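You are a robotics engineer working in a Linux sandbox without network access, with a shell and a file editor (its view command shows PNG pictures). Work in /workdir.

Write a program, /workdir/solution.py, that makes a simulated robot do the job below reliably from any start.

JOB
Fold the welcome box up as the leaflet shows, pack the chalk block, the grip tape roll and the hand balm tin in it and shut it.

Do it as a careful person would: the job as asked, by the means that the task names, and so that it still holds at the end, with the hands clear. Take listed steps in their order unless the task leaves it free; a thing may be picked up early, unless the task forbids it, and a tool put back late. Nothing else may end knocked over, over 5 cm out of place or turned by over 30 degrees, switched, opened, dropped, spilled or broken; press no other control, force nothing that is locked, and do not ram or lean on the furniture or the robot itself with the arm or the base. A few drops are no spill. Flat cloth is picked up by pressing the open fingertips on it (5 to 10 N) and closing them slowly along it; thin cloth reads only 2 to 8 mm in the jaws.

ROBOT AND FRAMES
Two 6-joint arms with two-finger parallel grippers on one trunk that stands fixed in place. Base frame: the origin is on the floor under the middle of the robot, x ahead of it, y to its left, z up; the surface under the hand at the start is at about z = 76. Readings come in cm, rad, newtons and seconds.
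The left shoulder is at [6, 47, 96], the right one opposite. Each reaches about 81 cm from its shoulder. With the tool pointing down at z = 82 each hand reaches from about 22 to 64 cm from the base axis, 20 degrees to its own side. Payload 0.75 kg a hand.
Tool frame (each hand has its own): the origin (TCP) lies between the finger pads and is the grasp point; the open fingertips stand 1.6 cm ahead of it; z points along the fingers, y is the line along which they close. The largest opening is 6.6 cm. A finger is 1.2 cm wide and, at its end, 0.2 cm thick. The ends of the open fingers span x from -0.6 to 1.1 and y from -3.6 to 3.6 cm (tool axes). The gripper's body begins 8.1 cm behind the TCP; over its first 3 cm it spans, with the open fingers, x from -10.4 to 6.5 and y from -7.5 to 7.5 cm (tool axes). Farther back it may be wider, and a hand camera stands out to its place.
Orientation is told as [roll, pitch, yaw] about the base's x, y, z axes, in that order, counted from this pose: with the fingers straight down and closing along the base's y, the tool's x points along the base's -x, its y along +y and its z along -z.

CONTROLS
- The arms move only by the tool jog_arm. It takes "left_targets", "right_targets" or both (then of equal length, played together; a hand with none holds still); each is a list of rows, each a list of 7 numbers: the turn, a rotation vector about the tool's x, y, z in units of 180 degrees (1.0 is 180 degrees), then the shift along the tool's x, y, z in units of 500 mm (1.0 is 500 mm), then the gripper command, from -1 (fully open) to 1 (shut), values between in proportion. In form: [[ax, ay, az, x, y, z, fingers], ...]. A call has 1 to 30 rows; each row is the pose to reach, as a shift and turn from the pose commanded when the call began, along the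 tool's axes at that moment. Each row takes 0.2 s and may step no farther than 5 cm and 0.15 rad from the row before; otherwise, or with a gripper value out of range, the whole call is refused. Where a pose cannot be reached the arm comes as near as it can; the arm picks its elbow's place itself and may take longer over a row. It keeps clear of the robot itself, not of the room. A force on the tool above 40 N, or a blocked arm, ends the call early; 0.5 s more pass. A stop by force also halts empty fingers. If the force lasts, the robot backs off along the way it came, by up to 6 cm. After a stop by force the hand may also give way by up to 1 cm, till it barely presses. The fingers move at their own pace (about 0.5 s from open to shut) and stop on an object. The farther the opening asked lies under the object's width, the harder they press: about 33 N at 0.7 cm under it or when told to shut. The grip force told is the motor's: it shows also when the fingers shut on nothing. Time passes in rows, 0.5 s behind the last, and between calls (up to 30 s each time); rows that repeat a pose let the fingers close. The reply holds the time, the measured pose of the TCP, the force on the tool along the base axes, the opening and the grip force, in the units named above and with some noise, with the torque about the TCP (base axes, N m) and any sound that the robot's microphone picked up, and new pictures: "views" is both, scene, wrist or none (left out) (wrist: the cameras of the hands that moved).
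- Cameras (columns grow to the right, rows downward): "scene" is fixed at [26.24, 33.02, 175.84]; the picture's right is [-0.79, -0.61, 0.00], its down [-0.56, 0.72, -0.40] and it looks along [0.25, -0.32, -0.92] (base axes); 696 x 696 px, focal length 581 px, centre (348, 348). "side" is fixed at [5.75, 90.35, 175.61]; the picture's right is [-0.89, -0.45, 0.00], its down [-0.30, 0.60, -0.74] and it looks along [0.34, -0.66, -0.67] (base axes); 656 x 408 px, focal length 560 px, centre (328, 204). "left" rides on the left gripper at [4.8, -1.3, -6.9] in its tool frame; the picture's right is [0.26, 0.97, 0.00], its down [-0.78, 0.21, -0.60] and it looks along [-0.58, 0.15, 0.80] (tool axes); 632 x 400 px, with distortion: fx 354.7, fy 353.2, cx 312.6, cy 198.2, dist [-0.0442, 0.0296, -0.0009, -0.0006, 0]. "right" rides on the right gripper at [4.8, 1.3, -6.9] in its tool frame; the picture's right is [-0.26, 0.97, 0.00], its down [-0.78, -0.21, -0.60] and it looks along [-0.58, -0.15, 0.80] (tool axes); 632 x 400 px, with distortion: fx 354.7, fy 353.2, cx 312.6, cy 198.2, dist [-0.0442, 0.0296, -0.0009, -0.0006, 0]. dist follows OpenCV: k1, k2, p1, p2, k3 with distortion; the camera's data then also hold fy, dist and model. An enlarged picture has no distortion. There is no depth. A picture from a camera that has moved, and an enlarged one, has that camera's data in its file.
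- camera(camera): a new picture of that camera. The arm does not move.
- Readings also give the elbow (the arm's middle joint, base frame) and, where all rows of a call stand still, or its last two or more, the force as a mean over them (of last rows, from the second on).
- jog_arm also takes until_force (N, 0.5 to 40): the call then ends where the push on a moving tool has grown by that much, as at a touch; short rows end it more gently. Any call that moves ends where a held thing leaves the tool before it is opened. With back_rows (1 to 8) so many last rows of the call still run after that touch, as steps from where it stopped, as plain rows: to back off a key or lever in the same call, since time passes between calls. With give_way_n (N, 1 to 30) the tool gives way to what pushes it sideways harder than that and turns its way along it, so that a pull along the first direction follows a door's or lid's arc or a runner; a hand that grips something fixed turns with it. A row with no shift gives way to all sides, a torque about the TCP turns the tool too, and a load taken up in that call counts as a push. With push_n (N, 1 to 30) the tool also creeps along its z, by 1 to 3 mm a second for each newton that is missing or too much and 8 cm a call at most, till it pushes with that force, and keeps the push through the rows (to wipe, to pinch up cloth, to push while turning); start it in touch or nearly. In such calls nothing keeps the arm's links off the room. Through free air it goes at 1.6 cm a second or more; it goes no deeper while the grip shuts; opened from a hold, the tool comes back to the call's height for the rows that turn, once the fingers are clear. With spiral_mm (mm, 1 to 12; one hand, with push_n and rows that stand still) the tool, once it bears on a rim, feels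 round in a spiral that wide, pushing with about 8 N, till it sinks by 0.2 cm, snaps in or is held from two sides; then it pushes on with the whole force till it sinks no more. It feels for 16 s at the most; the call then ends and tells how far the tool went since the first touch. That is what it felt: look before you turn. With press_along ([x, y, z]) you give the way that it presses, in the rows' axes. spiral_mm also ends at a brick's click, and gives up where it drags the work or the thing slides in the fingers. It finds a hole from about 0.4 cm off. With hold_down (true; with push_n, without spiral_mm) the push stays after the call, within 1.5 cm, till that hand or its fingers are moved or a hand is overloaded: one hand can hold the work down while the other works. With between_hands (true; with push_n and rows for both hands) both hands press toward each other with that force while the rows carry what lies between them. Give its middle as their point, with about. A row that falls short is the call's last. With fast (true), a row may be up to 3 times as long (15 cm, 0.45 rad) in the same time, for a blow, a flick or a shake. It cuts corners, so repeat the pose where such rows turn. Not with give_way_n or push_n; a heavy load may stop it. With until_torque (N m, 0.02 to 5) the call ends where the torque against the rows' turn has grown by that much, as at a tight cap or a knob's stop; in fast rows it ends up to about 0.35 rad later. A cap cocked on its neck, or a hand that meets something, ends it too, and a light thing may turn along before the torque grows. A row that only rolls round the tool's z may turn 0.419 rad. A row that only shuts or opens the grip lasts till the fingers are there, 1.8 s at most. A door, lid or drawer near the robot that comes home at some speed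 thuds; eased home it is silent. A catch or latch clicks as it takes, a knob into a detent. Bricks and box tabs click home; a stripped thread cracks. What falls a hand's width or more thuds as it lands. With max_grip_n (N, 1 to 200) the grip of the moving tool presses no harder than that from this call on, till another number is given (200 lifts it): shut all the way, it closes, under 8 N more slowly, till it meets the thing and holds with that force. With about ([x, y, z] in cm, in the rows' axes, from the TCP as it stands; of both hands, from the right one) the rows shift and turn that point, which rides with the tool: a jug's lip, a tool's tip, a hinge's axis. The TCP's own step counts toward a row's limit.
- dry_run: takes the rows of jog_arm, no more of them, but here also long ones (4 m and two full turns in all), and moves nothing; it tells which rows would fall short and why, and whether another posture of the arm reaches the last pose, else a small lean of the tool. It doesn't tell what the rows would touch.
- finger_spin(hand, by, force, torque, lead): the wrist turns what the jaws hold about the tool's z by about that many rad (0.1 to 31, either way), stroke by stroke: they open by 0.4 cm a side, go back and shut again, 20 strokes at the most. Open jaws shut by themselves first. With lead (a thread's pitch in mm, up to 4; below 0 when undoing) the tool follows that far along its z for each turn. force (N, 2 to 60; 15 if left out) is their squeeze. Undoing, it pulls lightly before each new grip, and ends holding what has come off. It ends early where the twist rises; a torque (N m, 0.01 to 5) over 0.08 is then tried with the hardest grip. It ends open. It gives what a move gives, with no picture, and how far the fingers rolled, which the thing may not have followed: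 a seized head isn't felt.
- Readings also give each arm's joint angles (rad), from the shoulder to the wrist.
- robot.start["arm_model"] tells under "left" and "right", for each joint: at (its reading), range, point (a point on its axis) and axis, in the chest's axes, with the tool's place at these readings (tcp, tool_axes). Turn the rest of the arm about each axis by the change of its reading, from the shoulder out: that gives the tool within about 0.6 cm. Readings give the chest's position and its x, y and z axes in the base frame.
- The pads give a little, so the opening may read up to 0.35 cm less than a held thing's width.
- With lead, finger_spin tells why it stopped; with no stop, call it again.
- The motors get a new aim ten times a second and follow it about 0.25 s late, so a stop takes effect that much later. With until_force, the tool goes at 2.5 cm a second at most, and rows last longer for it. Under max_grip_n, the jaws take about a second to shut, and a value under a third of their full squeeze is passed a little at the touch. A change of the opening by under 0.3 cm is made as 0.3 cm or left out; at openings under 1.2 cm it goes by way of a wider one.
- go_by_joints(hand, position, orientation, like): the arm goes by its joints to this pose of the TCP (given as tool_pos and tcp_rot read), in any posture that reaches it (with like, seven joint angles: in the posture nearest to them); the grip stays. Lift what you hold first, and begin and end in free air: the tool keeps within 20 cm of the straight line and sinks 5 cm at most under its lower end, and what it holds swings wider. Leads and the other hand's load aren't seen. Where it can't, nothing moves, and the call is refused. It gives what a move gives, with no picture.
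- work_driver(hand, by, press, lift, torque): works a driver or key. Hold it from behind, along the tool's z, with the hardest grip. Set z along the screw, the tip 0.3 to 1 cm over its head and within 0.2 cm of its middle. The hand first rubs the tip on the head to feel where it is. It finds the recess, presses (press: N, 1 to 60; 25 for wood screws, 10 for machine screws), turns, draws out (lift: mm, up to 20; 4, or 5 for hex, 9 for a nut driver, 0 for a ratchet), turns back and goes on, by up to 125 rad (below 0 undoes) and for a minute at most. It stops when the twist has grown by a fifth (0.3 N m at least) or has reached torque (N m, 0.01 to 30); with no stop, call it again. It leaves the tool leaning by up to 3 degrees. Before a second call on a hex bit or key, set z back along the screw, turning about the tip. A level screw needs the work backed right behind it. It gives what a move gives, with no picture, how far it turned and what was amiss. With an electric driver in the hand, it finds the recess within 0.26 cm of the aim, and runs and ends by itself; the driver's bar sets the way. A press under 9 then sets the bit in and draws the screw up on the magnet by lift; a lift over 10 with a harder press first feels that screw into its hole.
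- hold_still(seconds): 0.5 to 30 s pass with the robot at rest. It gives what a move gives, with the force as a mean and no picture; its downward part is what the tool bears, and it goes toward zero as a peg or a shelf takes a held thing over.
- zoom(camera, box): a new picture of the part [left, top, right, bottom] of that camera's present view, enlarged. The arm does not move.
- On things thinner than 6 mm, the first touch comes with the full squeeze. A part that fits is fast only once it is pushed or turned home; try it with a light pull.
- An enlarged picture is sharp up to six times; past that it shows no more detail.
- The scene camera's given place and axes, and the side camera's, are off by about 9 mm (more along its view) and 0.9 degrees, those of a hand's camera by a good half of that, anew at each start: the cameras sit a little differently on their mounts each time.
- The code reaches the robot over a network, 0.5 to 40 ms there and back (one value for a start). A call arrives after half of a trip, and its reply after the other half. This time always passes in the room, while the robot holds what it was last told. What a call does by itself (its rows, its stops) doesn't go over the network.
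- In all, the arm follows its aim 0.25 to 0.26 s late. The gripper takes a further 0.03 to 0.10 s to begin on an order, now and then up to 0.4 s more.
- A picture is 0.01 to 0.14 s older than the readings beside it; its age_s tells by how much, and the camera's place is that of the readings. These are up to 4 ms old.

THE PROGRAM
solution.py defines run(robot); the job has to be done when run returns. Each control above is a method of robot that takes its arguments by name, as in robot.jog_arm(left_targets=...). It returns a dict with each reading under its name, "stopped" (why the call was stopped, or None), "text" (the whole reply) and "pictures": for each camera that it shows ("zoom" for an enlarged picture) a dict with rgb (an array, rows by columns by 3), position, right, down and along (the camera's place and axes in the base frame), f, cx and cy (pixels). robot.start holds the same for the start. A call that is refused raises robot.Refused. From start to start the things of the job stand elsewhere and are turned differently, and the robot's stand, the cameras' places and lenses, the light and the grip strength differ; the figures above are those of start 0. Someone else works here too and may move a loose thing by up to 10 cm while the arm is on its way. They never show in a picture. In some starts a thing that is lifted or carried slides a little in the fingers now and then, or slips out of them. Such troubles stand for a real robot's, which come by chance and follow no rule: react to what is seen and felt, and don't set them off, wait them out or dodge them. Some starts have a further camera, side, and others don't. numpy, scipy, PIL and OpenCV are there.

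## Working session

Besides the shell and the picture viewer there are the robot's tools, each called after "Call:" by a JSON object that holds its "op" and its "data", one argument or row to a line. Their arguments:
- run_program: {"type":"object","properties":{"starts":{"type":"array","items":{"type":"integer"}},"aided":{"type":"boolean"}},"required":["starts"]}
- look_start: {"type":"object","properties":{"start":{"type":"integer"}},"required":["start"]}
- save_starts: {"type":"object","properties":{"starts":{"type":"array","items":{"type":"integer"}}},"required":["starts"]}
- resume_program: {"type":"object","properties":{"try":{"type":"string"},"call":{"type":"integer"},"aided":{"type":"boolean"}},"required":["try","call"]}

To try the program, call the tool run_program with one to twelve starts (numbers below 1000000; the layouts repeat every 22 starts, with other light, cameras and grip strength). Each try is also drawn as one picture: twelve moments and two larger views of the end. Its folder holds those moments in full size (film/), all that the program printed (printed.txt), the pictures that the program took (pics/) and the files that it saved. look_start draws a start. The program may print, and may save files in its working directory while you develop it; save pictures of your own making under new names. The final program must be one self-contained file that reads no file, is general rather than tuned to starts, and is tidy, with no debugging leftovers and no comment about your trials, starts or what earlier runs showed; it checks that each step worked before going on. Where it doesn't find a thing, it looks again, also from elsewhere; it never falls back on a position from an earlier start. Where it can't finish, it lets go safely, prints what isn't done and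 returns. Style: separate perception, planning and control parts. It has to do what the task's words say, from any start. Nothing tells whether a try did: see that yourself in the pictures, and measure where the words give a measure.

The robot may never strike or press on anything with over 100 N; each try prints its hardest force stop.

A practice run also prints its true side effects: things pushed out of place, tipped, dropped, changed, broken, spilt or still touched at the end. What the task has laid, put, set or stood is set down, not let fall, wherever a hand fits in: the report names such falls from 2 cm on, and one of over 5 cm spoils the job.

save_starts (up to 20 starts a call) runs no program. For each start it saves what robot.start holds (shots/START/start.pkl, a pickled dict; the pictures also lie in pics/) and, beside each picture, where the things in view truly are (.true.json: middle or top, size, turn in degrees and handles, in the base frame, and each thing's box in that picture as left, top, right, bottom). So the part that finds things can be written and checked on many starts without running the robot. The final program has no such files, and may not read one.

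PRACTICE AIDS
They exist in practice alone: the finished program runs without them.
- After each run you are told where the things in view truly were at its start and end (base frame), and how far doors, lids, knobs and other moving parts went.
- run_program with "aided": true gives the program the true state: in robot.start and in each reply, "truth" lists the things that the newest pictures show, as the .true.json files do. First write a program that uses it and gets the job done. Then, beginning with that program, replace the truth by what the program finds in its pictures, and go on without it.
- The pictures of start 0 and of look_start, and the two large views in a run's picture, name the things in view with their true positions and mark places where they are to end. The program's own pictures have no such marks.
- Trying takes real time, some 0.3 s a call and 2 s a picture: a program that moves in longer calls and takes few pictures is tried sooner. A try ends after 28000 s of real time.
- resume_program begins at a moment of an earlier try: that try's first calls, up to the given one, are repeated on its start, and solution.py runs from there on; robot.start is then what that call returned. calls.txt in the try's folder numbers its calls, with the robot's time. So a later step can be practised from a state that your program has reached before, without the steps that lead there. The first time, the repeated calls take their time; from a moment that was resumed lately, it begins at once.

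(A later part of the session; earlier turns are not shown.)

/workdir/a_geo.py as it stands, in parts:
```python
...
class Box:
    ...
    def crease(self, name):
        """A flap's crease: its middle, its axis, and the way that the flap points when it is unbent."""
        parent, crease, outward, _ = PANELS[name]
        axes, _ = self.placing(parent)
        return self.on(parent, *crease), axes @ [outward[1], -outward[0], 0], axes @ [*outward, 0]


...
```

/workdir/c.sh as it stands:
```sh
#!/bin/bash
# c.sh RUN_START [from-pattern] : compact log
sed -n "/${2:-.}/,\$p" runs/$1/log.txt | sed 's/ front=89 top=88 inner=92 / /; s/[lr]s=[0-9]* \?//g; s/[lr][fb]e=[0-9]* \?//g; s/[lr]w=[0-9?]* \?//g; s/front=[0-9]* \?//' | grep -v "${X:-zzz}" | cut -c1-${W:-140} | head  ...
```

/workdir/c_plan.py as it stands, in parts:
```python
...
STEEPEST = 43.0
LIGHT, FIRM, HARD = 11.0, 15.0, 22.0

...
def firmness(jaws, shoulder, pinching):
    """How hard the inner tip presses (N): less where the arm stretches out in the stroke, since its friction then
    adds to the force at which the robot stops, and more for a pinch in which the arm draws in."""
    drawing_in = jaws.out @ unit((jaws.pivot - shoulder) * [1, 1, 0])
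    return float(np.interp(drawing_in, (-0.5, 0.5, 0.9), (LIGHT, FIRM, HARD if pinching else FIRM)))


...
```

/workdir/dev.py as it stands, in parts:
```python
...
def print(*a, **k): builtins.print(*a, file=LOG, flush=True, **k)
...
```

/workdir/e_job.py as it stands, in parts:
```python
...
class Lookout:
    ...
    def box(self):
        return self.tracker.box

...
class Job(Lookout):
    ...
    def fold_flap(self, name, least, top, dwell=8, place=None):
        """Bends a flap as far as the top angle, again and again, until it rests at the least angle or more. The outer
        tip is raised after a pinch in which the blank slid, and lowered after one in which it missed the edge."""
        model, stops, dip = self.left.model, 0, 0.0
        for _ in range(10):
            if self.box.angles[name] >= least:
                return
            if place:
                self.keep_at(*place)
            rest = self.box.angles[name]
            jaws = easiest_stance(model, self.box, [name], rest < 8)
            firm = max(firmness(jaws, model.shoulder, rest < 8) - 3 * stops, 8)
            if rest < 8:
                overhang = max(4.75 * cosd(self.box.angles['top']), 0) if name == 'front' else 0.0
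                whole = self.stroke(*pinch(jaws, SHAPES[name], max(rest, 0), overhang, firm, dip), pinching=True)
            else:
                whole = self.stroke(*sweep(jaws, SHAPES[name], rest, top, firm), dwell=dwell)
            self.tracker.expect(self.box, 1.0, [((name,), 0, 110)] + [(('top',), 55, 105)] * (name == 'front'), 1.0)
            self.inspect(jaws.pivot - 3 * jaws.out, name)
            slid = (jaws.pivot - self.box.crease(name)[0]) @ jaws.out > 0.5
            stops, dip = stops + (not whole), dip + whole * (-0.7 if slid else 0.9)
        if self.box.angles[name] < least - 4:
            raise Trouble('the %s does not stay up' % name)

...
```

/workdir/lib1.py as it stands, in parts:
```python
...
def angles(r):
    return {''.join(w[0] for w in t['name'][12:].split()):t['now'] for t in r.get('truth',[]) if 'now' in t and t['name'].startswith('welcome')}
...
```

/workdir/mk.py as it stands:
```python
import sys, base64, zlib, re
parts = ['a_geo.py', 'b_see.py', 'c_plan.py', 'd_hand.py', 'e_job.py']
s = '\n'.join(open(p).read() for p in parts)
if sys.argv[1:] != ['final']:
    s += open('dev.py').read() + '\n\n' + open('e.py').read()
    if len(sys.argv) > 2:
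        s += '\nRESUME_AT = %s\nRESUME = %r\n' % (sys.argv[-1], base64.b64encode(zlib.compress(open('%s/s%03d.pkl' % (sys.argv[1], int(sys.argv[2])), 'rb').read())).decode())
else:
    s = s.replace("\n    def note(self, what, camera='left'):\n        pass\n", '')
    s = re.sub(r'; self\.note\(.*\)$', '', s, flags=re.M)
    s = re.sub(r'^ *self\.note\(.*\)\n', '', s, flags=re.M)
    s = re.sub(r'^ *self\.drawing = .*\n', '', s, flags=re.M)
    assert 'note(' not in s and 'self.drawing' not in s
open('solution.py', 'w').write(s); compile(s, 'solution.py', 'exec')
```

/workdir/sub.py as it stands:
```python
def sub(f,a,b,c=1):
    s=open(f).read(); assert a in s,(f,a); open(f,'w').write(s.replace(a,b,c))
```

```bash
cd /workdir; cat > t_pin3.py <<'EOF'
import sys,re,glob
# every stroke: flap (by the angle that changed / note), stop?, F at setting
for run in sys.argv[1:]:
  for d in sorted(glob.glob('runs/%s_start*'%run)):
    L=open(d+'/log.txt').read().split('\n'); out=[]; stage=''
    for i,l in enumerate(L):
        if 'STAGE' in l: stage=l.split()[2]; out.append('\n   '+stage[5:11]+':') if stage in ('fold_sides','fold_front','fold_lid_flaps') else 0
        m=re.match(r'\d+ note bent to (\d+)',l)
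        if m and stage in ('fold_sides','fold_front','fold_lid_flaps'):
            j=i-1; blk=[]
            while L[j].startswith('  '): blk.insert(0,L[j]); j-=1
            stop=[re.search(r'row (\d+)',b).group(1) for b in blk if 'limit at' in b]
            lags=[b for b in blk if ' lag ' in b]
            k=i+1
            while ' see ' not in L[k]: k+=1
            def ang(l): return dict(re.findall(r'(\w+)=(-?\d+)',l.split('|')[0]))
            jj=j
            while ' see ' not in L[jj]: jj-=1
            a,b=ang(L[jj]),ang(L[k])
            ch=[(n,int(b[n])) for n in b if abs(int(b[n])-int(a.get(n,0)))>3 and n in('ls','rs','lw','rw','flap','top','front')]
            pin=int(m.group(1))<=58
            F=[float(x) for x in re.search(r'F \[(.*?)\]',lags[0]).group(1).split(',')]
            s=('P' if pin else 's')+('%.0f'%sum(f*f for f in F)**.5 if pin and not(stop and len(lags)==1) else '')+('!%d.%s'%(len(lags),stop[0]) if stop else '')+('>%s%d'%ch[0] if ch else '')
            out.append(s)
        if 'TROUBLE' in l: out.append('[T]')
    print(d[5:],' '.join(out))
EOF
python3 t_pin3.py 089 084 | cut -c1-210
```

```text
089_start81 
   sides: P29>ls20 s>ls42 s>ls77 s>ls84 P36!3.3 P31>rs21 s>rs34 s>rs72 s>rs78 s s 
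   front: P26>top19 s>top31 s>top48 s>top75 s P20>front24 s>front38 s>front49 
   lid_fl: P29 P38!3.4 P31>rw22 s>rw66 s>rw89 P35>lw6 P!1.9 P!1.9 P!1.9 P!1.9 P!1.9 P!1.9 P38!2.1 P39!2.1 P!1.9 [T] P36>lw26 s>lw79 s>lw87 P37 P33>flap27 s>flap57
089_start85 
   sides: P30>ls25 s>ls56 s>ls84 P!1.12 P29>rs24 s>rs51 s>rs81 
   front: P24>top17 s>top25 s>top44 s>top72 s>top96 P21>front20 s>front46 
   lid_fl: P40>rw20 s>rw75 s>rw90 P32>lw25 s>lw87 P32>flap6 P28>flap30 s>flap55
089_start88 
   sides: P33>ls25 s>ls43 [T] s>ls75 s>ls81 P38>rs26 s>rs56 s>rs75 s>rs80 s 
   front: P22>top16 s>top34 s>top54 s>top97 P23>front22 s>front39 s>front53 
   lid_fl: P33>rw21 s>rw92 P36>lw27 s>lw89 P34>flap28 s>flap56
089_start90 
   sides: P35>ls25 s>ls54 s>ls74 s>ls82 P32>rs25 s>rs49 s>rs73 s>rs80 s 
   front: P27>top17 s>top24 s>top39 s>top72 s>top97 P24>front13 s>front41 s>front49 
   lid_fl: P34>rw20 s>rw91 P33>lw26 s>lw79 s>lw86 s P37>flap10 s>flap60
089_start91 
   sides: P24>ls27 s>ls55 s>ls80 P35!3.3 P25>rs21 s>rs44 s>rs81 
   front: P26>top16 s>top23 s>top41 s>top75 s>top96 P21>front21 s 
   lid_fl: P32 P31>rw19 s>rw60 s>rw89 P30>lw25 s>lw92 P32>flap27 s>flap57
089_start92 
   sides: P28>ls26 s>ls54 s>ls80 s P32>rs21 s>rs48 s>rs83 
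   front: P23>top16 s>top28 s>top42 s>top76 s>top96 P18>front23 s>front36 s>front53 
   lid_fl: P31>rw28 s>rw89 P28>lw28 s s>lw87 P35>flap6 P33>flap26 s>flap59
089_start93 
   sides: P28>ls26 s>ls52 s>ls81 P31!3.3 P32>rs25 s>rs49 s>rs74 s s 
   front: P28>top16 s>top23 s>top40 s>top71 s>top96 P23>front18 s>front39 s>front50 
   lid_fl: P33 P29 P34>rw20 s>rw78 s>rw88 P28>lw28 s>lw84 s>lw92 P28>flap28 s>flap58
089_start94 
   sides: P33>ls23 s>ls42 s s>ls82 P36>rs27 s>rs55 s>rs83 
   front: P24>top16 s>top24 s>top48 s>top75 s>top96 P27>front21 s>front34 s>front51 
   lid_fl: P34>rw25 s>rw83 s s P32>lw22 s>lw74 s>lw89 P37>flap28 s>flap61
089_start95 
   sides: P29>ls26 s>ls54 s>ls73 s>ls81 P37>rs22 s>rs40 s>rs83 
   front: P27>top17 s>top25 s>top44 s>top67 s>top96 P20>front21 s>front42 
   lid_fl: P37>rw22 s>rw86 P33>lw26 s>lw91 P31>flap27 s>flap62
089_start96 
   sides: P23>ls26 s>ls52 s>ls79 s P38!3.3 P26>rs27 s>rs54 s>rs74 s>rs79 s s s s s 
   front: P28>top16 s>top26 s>top47 s>top73 s>top96 P22>front23 s>front45 
   lid_fl: P33 P28!3.20 P27>rw22 s>rw91 P30>lw28 s>lw88 P34>flap27 s>flap57
089_start97 
   sides: P30>ls25 s>ls54 s>ls80 s P!1.12 P37>rs26 s>rs48 s>rs83 
   front: P27>top17 s>top28 s>top47 s>top71 s>top96 P25>front19 s>front40 s>front48 
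   lid_fl: P36>rw20 s>rw91 P32>lw25 s>lw75 s>lw91 P29>flap29 s>flap58
089_start98 
   sides: P37>ls26 s>ls37 s>ls77 s P35!3.3 P26>rs26 s>rs49 s>rs74 s s s s s 
   front: P25>top18 s>top30 s>top51 s>top100 P25>front25 s>front48 
   lid_fl: P36>rw18 s>rw59 s>rw92 P31>lw25 s>lw83 s>lw89 P31>flap19 s>flap54
084_start66 
   sides: P34>ls26 s>ls53 s>ls80 s P37!3.3 P30>rs25 s>rs48 s>rs82 
   front: P23>top16 s>top33 s>top52 s>top74 s>top96 P22>front22 s>front46 
   lid_fl: P29 P34>rw22 s>rw92 P27>lw28 s>lw77 s>lw91 P36>flap28 s>flap58
084_start67 
   sides: P30>ls25 s>ls54 s>ls82 P33!3.3 P30>rs23 s>rs49 s>rs68 s>rs80 
   front: P21>top17 s>top34 s>top53 s>top97 P22>front18 s>front35 s>front49 
   lid_fl: P32>rw23 s>rw91 P30>lw28 s>lw79 s>lw88 P35>flap16 s>flap55 [T] [T] [T]
084_start68 
   sides: P35>ls25 s>ls56 s>ls84 P36!3.3 P26>rs26 s>rs48 s>rs84 
   front: P28>top16 s>top29 s>top37 s>top76 P23>front18 s>front41 s>front51 
   lid_fl: P37>rw26 s>rw91 P36>lw25 s>lw77 s>lw88 P35>flap25 s>flap58
084_start69 
   sides: P25>ls28 s>ls57 s>ls79 s>ls83 P34!3.3 P31>rs27 s>rs52 s>rs81 
   front: P27>top16 s>top23 s>top43 s>top71 s>top96 P23>front22 s>front47 
   lid_fl: P29!3.20 P29>rw20 s>rw55 s>rw89 P35>lw26 s>lw75 s>lw88 P37>flap28 s>flap60
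084_start70 
   sides: P30>ls27 s>ls57 s>ls82 P35!3.3 P32>rs25 s>rs52 s>rs84 
   front: P23>top17 s!3.16>top25 s>top45 s>top74 s>top96 P23>front21 s 
   lid_fl: P35>rw20 s>rw91 P29>lw25 s>lw90 P35>flap19 s>flap61
084_start71 
   sides: P30>ls26 s>ls53 s>ls72 s>ls81 P36>rs21 s>rs38 s>rs82 
   front: P24>top19 s>top38 s>top77 P21>front13 s>front46 
   lid_fl: P29>rw16 s>rw53 s>rw90 P28>lw28 s>lw88 P36>flap30 s>flap57
084_start72 
   sides: P29>ls26 s>ls51 s>ls83 P!1.12 P35>rs25 s>rs54 s>rs80 
   front: P29>top17 s>top25 s>top42 s>top69 s>top96 P20>front21 s>front37 s>front53 
   lid_fl: P34>rw23 s>rw87 P32>lw25 s>lw78 s>lw85 s P36>flap6 P36>flap31 s>flap57
084_start73 
   sides: P29>ls20 s>ls38 s>ls82 P33>rs30 s>rs56 s>rs73 s>rs81 
   front: P25>top17 s>top26 s>top45 s>top68 s>top97 P21>front24 s>front41 s>front49 
   lid_fl: P31>rw24 s>rw91 P31>lw20 s>lw58 s>lw88 P34>flap8 s>flap40 s>flap57
084_start74 
   sides: P28>ls27 s>ls54 s>ls81 P!1.12 P25>rs25 s>rs51 s>rs79 s 
   front: P22>top16 s>top35 s>top71 s>top96 P25>front14 s>front34 s>front55 
   lid_fl: P29 P34 P33>rw20 s>rw90 P35>lw25 s>lw88 P32>flap30 s>flap58
084_start75 
   sides: P30>ls25 s>ls55 s>ls73 s>ls82 P40!2.1 P31>rs27 s>rs55 s>rs74 s>rs80 s s s s s 
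   front: P27>top13 s>top29 s>top47 s>top68 s>top97 P22>front21 s>front41 s>front49 
   lid_fl: P39!3.4 P31>rw25 s>rw90 P38>lw25 s>lw74 s>lw90 P38>flap27 s>flap60
084_start76 
   sides: P27>ls26 s>ls47 s>ls74 s>ls81 P34>rs29 s>rs56 s>rs74 s>rs80 
   front: P19>top14 s>top27 s>top42 s>top71 s>top96 P19>front20 s>front36 s>front51 
   lid_fl: P31 P34>rw24 s>rw90 P24>lw28 s>lw69 s>lw87 P34>flap28 s>flap60
084_start77 
   sides: P29>ls27 s>ls50 s>ls80 P35!3.3 P25>rs26 s>rs44 s>rs81 
   front: P26>top17 s>top28 s>top47 s>top77 P18>front20 s s>front50 
   lid_fl: P32>rw20 s>rw54 s>rw91 P37>lw24 s>lw68 s>lw89 P36>flap23 s>flap59
```

```bash
cd /workdir && X=" lag " N=60 W=170 ./c.sh 089_start97 "STAGE raise_back" | grep -v "sight\|taken\|laid" | head -24; echo ....; X=" lag " N=60 W=170 ./c.sh 089_start97 "STAGE shut"; echo; grep -B8 -A4 TROUBLE runs/089_start88/log.txt | cut -c1-170
```

```text
== STAGE raise_back 446 t1101
452 note bent to 150 [44.7, 22.8, 76.1] -6.0 0 inner=95 top=84 
458 t1128 see left ok [361 363] [44.  22.6 -6.7] flap=57 | true [44.3, 22.0] -7.0  top=84 inner=95 
464 note bent to 150 [44.3, 22.0, 76.1] -8.0 0 inner=95 top=84 
470 t1155 see left ok [353 358] [43.4 21.8 -9.2] flap=56 | true [43.7, 21.2] -10.0  top=84 inner=94 
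476 note bent to 150 [43.6, 21.3, 76.1] -11.0 0 inner=94 top=84 
482 t1182 see left ok [319 326] [ 42.8  21.1 -11.7] flap=56 | true [43.1, 20.6] -12.0  top=84 inner=94 
488 note bent to 150 [43.1, 20.7, 76.1] -13.0 0 inner=94 top=84 
494 t1208 see left ok [336 347] [ 42.4  20.6 -11.6] flap=56 | true [42.7, 20.1] -12.0  top=85 inner=94 
502 t1227 see left ok [193 198] [43.2 25.7 -5.3] flap=56 | true [43.5, 25.2] -6.0  top=85 inner=94 
508 note bent to 150 [44.2, 24.6, 76.1] -1.0 0 inner=94 top=85 
514 t1254 see left ok [141 143] [44.1 24.7 -0.8] flap=56 | true [44.4, 24.1] -1.0  top=85 inner=94 
522 t1272 see left ok [170 172] [41.3 20.2 -9.8] flap=56 | true [41.5, 19.7] -10.0  top=85 inner=94 
527 t1286 see right ok d[-0.02 -0.01 -0.  ] [123 126] [41.3 20.2 -9.8] flap=56 | true [41.5, 19.7] -10.0  top=85 inner=94 
536 note raised [41.4, 19.7, 76.4] -9.0 2 top=95 flap=37 inner=84 lid=39 
539 note creased [41.4, 19.6, 76.1] -9.0 0 top=95 flap=43 inner=84 lid=60 
547 t1338 see left ok [222 235] [41.2 20.1 -8.8] back=34 lid=28 flap=46 | true [41.4, 19.6] -9.0  flap=46 lid=27 back=36 top=95 inner=84
552 t1352 see right ok d[ 0.04 -0.02  0.02] [117 119] [41.2 20.1 -8.8] back=36 lid=27 flap=46 | true [41.4, 19.6] -9.0  top=95 inner=84 back=36
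560 note raised [41.4, 19.6, 76.6] -9.0 3 flap=34 top=95 inner=84 lid=40 
563 note creased [41.4, 19.5, 76.3] -9.0 1 flap=40 top=95 inner=84 lid=56 
571 t1397 see left ok [225 235] [41.2 19.9 -8.3] back=33 lid=31 flap=47 | true [41.4, 19.5] -9.0  flap=46 lid=28 back=36 top=95 inner=84
== STAGE pack_all 571 t1397
588 t1431 see left ok [141 151] [41.2 19.9 -8.3] back=33 lid=31 flap=47 | true [41.4, 19.5] -9.0  flap=46 lid=28 top=95 inner=84 back=36
602 t1454 see left ok [165 176] [41.2 19.9 -8.3] back=33 lid=31 flap=47 | true [41.4, 19.5] -9.0  flap=46 lid=28 top=95 inner=84 back=36
....
== STAGE shut 617 t1479
622 t1494 see right ok d[ 0.07 -0.03 -0.01] [179 181] [41.2 20.  -8.5] back=36 lid=28 flap=45 | true [41.4, 19.5] -9.0  top=95 inner=84 back=36
627 note lid 62 [41.3, 19.4, 76.1] -8.0 0 top=95 inner=84 back=91 lid=63 flap=46 
630 note flap in [41.3, 19.7, 76.1] -9.0 0 flap=105 back=84 top=95 lid=74 inner=84 
633 note lowered [41.6, 20.3, 76.1] -8.0 0 flap=70 top=95 back=86 lid=81 inner=84 
636 note lowered [41.6, 20.4, 76.1] -9.0 0 flap=69 top=95 back=86 lid=82 inner=84 
639 note lowered [41.7, 20.4, 76.1] -9.0 0 flap=68 top=95 back=86 lid=82 inner=84 
641 note settled [41.8, 20.5, 76.1] -9.0 0 flap=68 top=95 back=86 lid=82 inner=84 
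642 note deeper [41.8, 20.5, 76.1] -9.0 0 flap=68 top=95 back=86 lid=82 inner=84 
654 t1549 see scene ok [214 284] [41.1 20.3 -8.1] back=73 lid=19 flap=88? | true [41.5, 19.8] -8.0  
656 t1555 see left ok [232 252] [41.4 20.2 -7.9] back=52 lid=48 flap=57 | true [41.5, 19.8] -8.0  flap=56 lid=48 top=95 back=51 inner=84 
658 t1559 see left ok [182 195] [41.3 20.3 -7.9] back=50 lid=50 flap=56 | true [41.5, 19.8] -8.0  flap=56 lid=48 top=95 inner=84 back=51
660 t1565 see left ok [149 152] [41.3 20.3 -7.9] back=52 lid=48 flap=56 | true [41.5, 19.8] -8.0  flap=56 lid=48 back=51 top=95 inner=84
665 t1581 see right ok d[-0.02 -0.05 -0.  ] [169 174] [41.3 20.3 -7.9] back=52 lid=48 flap=56 | true [41.5, 19.8] -8.0  top=95 inner=84 flap=56 
670 note lid 62 [41.5, 19.7, 76.1] -8.0 0 top=95 inner=84 back=90 lid=65 flap=56 
673 note flap in [41.5, 19.9, 76.1] -8.0 0 flap=107 back=84 top=95 lid=73 inner=84 
676 note lowered [41.8, 20.6, 76.1] -8.0 0 flap=70 top=95 back=86 lid=81 inner=84 
679 note lowered [41.8, 20.6, 76.1] -8.0 0 flap=70 top=95 back=86 lid=81 inner=84 
682 note lowered [41.9, 20.7, 76.1] -8.0 0 flap=69 top=95 back=86 lid=82 inner=84 
684 note settled [42.1, 20.8, 76.1] -8.0 0 flap=69 top=95 lid=82 back=86 inner=84 
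685 note deeper [42.1, 20.9, 76.1] -8.0 0 flap=69 top=95 lid=82 back=86 inner=84 
697 t1635 see scene ok [222 293] [41.4 20.5 -7.2] back=73 lid=20 flap=89? | true [41.7, 20.0] -7.0  
699 t1641 see left ok [226 264] [41.6 20.4 -6.9] top=87 inner=92 back=53 lid=46 flap=62 | true [41.7, 20.0] -7.0  flap=59 lid=48 back=51 top=95 inner=84 front=89
701 t1645 see left ok [216 231] [41.6 20.5 -7. ] top=87 inner=92 back=50 lid=50 flap=60 | true [41.7, 20.0] -7.0  flap=59 lid=48 top=95 inner=84 front=89 back=51
706 t1662 see right ok d[ 0.03 -0.03 -0.  ] [165 170] [41.6 20.5 -7. ] top=87 inner=92 back=52 lid=48 flap=59 | true [41.7, 20.0] -7.0  top=95 front=89 inner=84 flap=59 
711 note lid 62 [41.7, 20.0, 76.1] -8.0 0 top=95 inner=84 back=90 lid=66 flap=59 
714 note flap in [41.8, 20.1, 76.1] -7.0 0 flap=113 top=95 back=84 lid=74 inner=84 
717 note lowered [41.9, 20.3, 76.1] -7.0 0 flap=113 top=95 back=85 lid=77 inner=84 
720 note lowered [41.9, 20.3, 76.1] -7.0 0 flap=111 top=95 inner=84 back=86 lid=81 
723 note lowered [41.9, 20.3, 76.1] -7.0 0 top=95 flap=113 inner=84 back=86 lid=84 
728 note settled [41.9, 20.3, 76.1] -7.0 0 top=95 flap=114 inner=84 back=86 lid=83 
730 note deeper [41.9, 20.3, 76.1] -7.0 0 top=95 flap=118 inner=84 back=86 lid=84 
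733 note off [41.8, 20.1, 76.1] -7.0 0 back=87 lid=92 top=95 flap=87 inner=84 
735 note pressed [41.8, 20.1, 76.1] -7.0 0 top=95 back=87 flap=84 inner=84 lid=95 
744 t1730 see scene ok [281 292] [41.5 20.4 -6.4] top=87 inner=92 back=88 lid=92 flap=55? | true [41.8, 20.1] -7.0  
746 t1737 see left ok [272 274] [41.7 20.4 -6.3] top=87 inner=92 back=86 lid=95 flap=77? | true [41.8, 20.1] -7.0  lid=96 back=87 top=95 flap=84 inner=84 front=89 
749 over  

   37 l lag [0.02 0.05 0.05] F [8.2, -11.3, -1.1] w 5.19 gf 0.0
   38 l lag [-0.05  0.08 -0.11] F [6.5, -8.1, -7.6] w 6.01 gf 0.1
   39 l lag [ 0.05 -0.16 -0.01] F [0.3, 1.1, -7.0] w 6.01 gf 0.0
41 t112 see left ok [215 227] [ 45.7  11.3 -52.5] ls=43 | true [44.4, 10.8] -53.0  ls=43
   43 l lag [-0.09 -0.08  0.15] F [0.4, -1.7, 5.4] w 6.59 gf 0.0
   44 l lag [-0.04 -0.1   0.09] F [-12.2, 11.8, 23.6] w 5.77 gf 0.0
   45 l lag [-0.   -0.11  0.05] F [-13.8, 17.2, 21.0] w 3.94 gf 0.0
  >> 46 left hand out of reach, approached as far as the arm can: row 5 (row 5: joint 2 at its end (1 is at the shoulder); short by 0.4 cm and 0.017 rad)
48 note TROUBLE the left arm cannot reach [44.5, 10.7, 76.1] -53.0 0 ls=114
   49 l lag [-0.03  0.05 -0.07] F [5.2, -6.8, -5.7] w 4.56 gf 0.3
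   50 l lag [-0.1  -0.18 -0.03] F [-13.9, 20.8, 2.3] w 4.56 gf 0.1
52 t136 see left ok [180 190] [ 47.3   9.7 -50.4] ls=62 | true [45.9, 9.2] -51.0  ls=62
   54 l lag [0.04 0.03 0.05] F [1.5, -2.5, 4.5] w 4.49 gf 0.0
```

```bash
cd /workdir && python3 - <<'EOF'
from sub import sub
sub('e_job.py', '''        """Bends a flap as far as the top angle, again and again, until it rests at the least angle or more. The outer
        tip is raised after a pinch in which the blank slid, and lowered after one in which it missed the edge."""''',
'''        """Bends a flap as far as the top angle, again and again, until it rests at the least angle or more. After a stop
        the inner tip presses less. The outer tip is raised if that is not enough or if the blank slid, and lowered if it
        missed the edge."""''')
sub('e_job.py', "firm = max(firmness(jaws, model.shoulder, rest < 8) - 3 * stops, 8)", "firm = max(firmness(jaws, model.shoulder, rest < 8) - 3 * stops, LIGHTEST)")
sub('e_job.py', '''            slid = (jaws.pivot - self.box.crease(name)[0]) @ jaws.out > 0.5
            stops, dip = stops + (not whole), dip + whole * (-0.7 if slid else 0.9)
''', '''            if not whole:
                stops, dip = stops + 1, dip - 0.5 * (firm == LIGHTEST)
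            elif (jaws.pivot - self.box.crease(name)[0]) @ jaws.out > 0.5:
                dip -= 0.7
            elif self.box.angles[name] < rest + 3:
                dip += 0.9
''')
sub('c_plan.py', "LIGHT, FIRM, HARD = 11.0, 15.0, 22.0", "LIGHTEST, LIGHT, FIRM, HARD = 8.0, 11.0, 15.0, 22.0")
EOF
python3 mk.py
```

```text
(no output)
```

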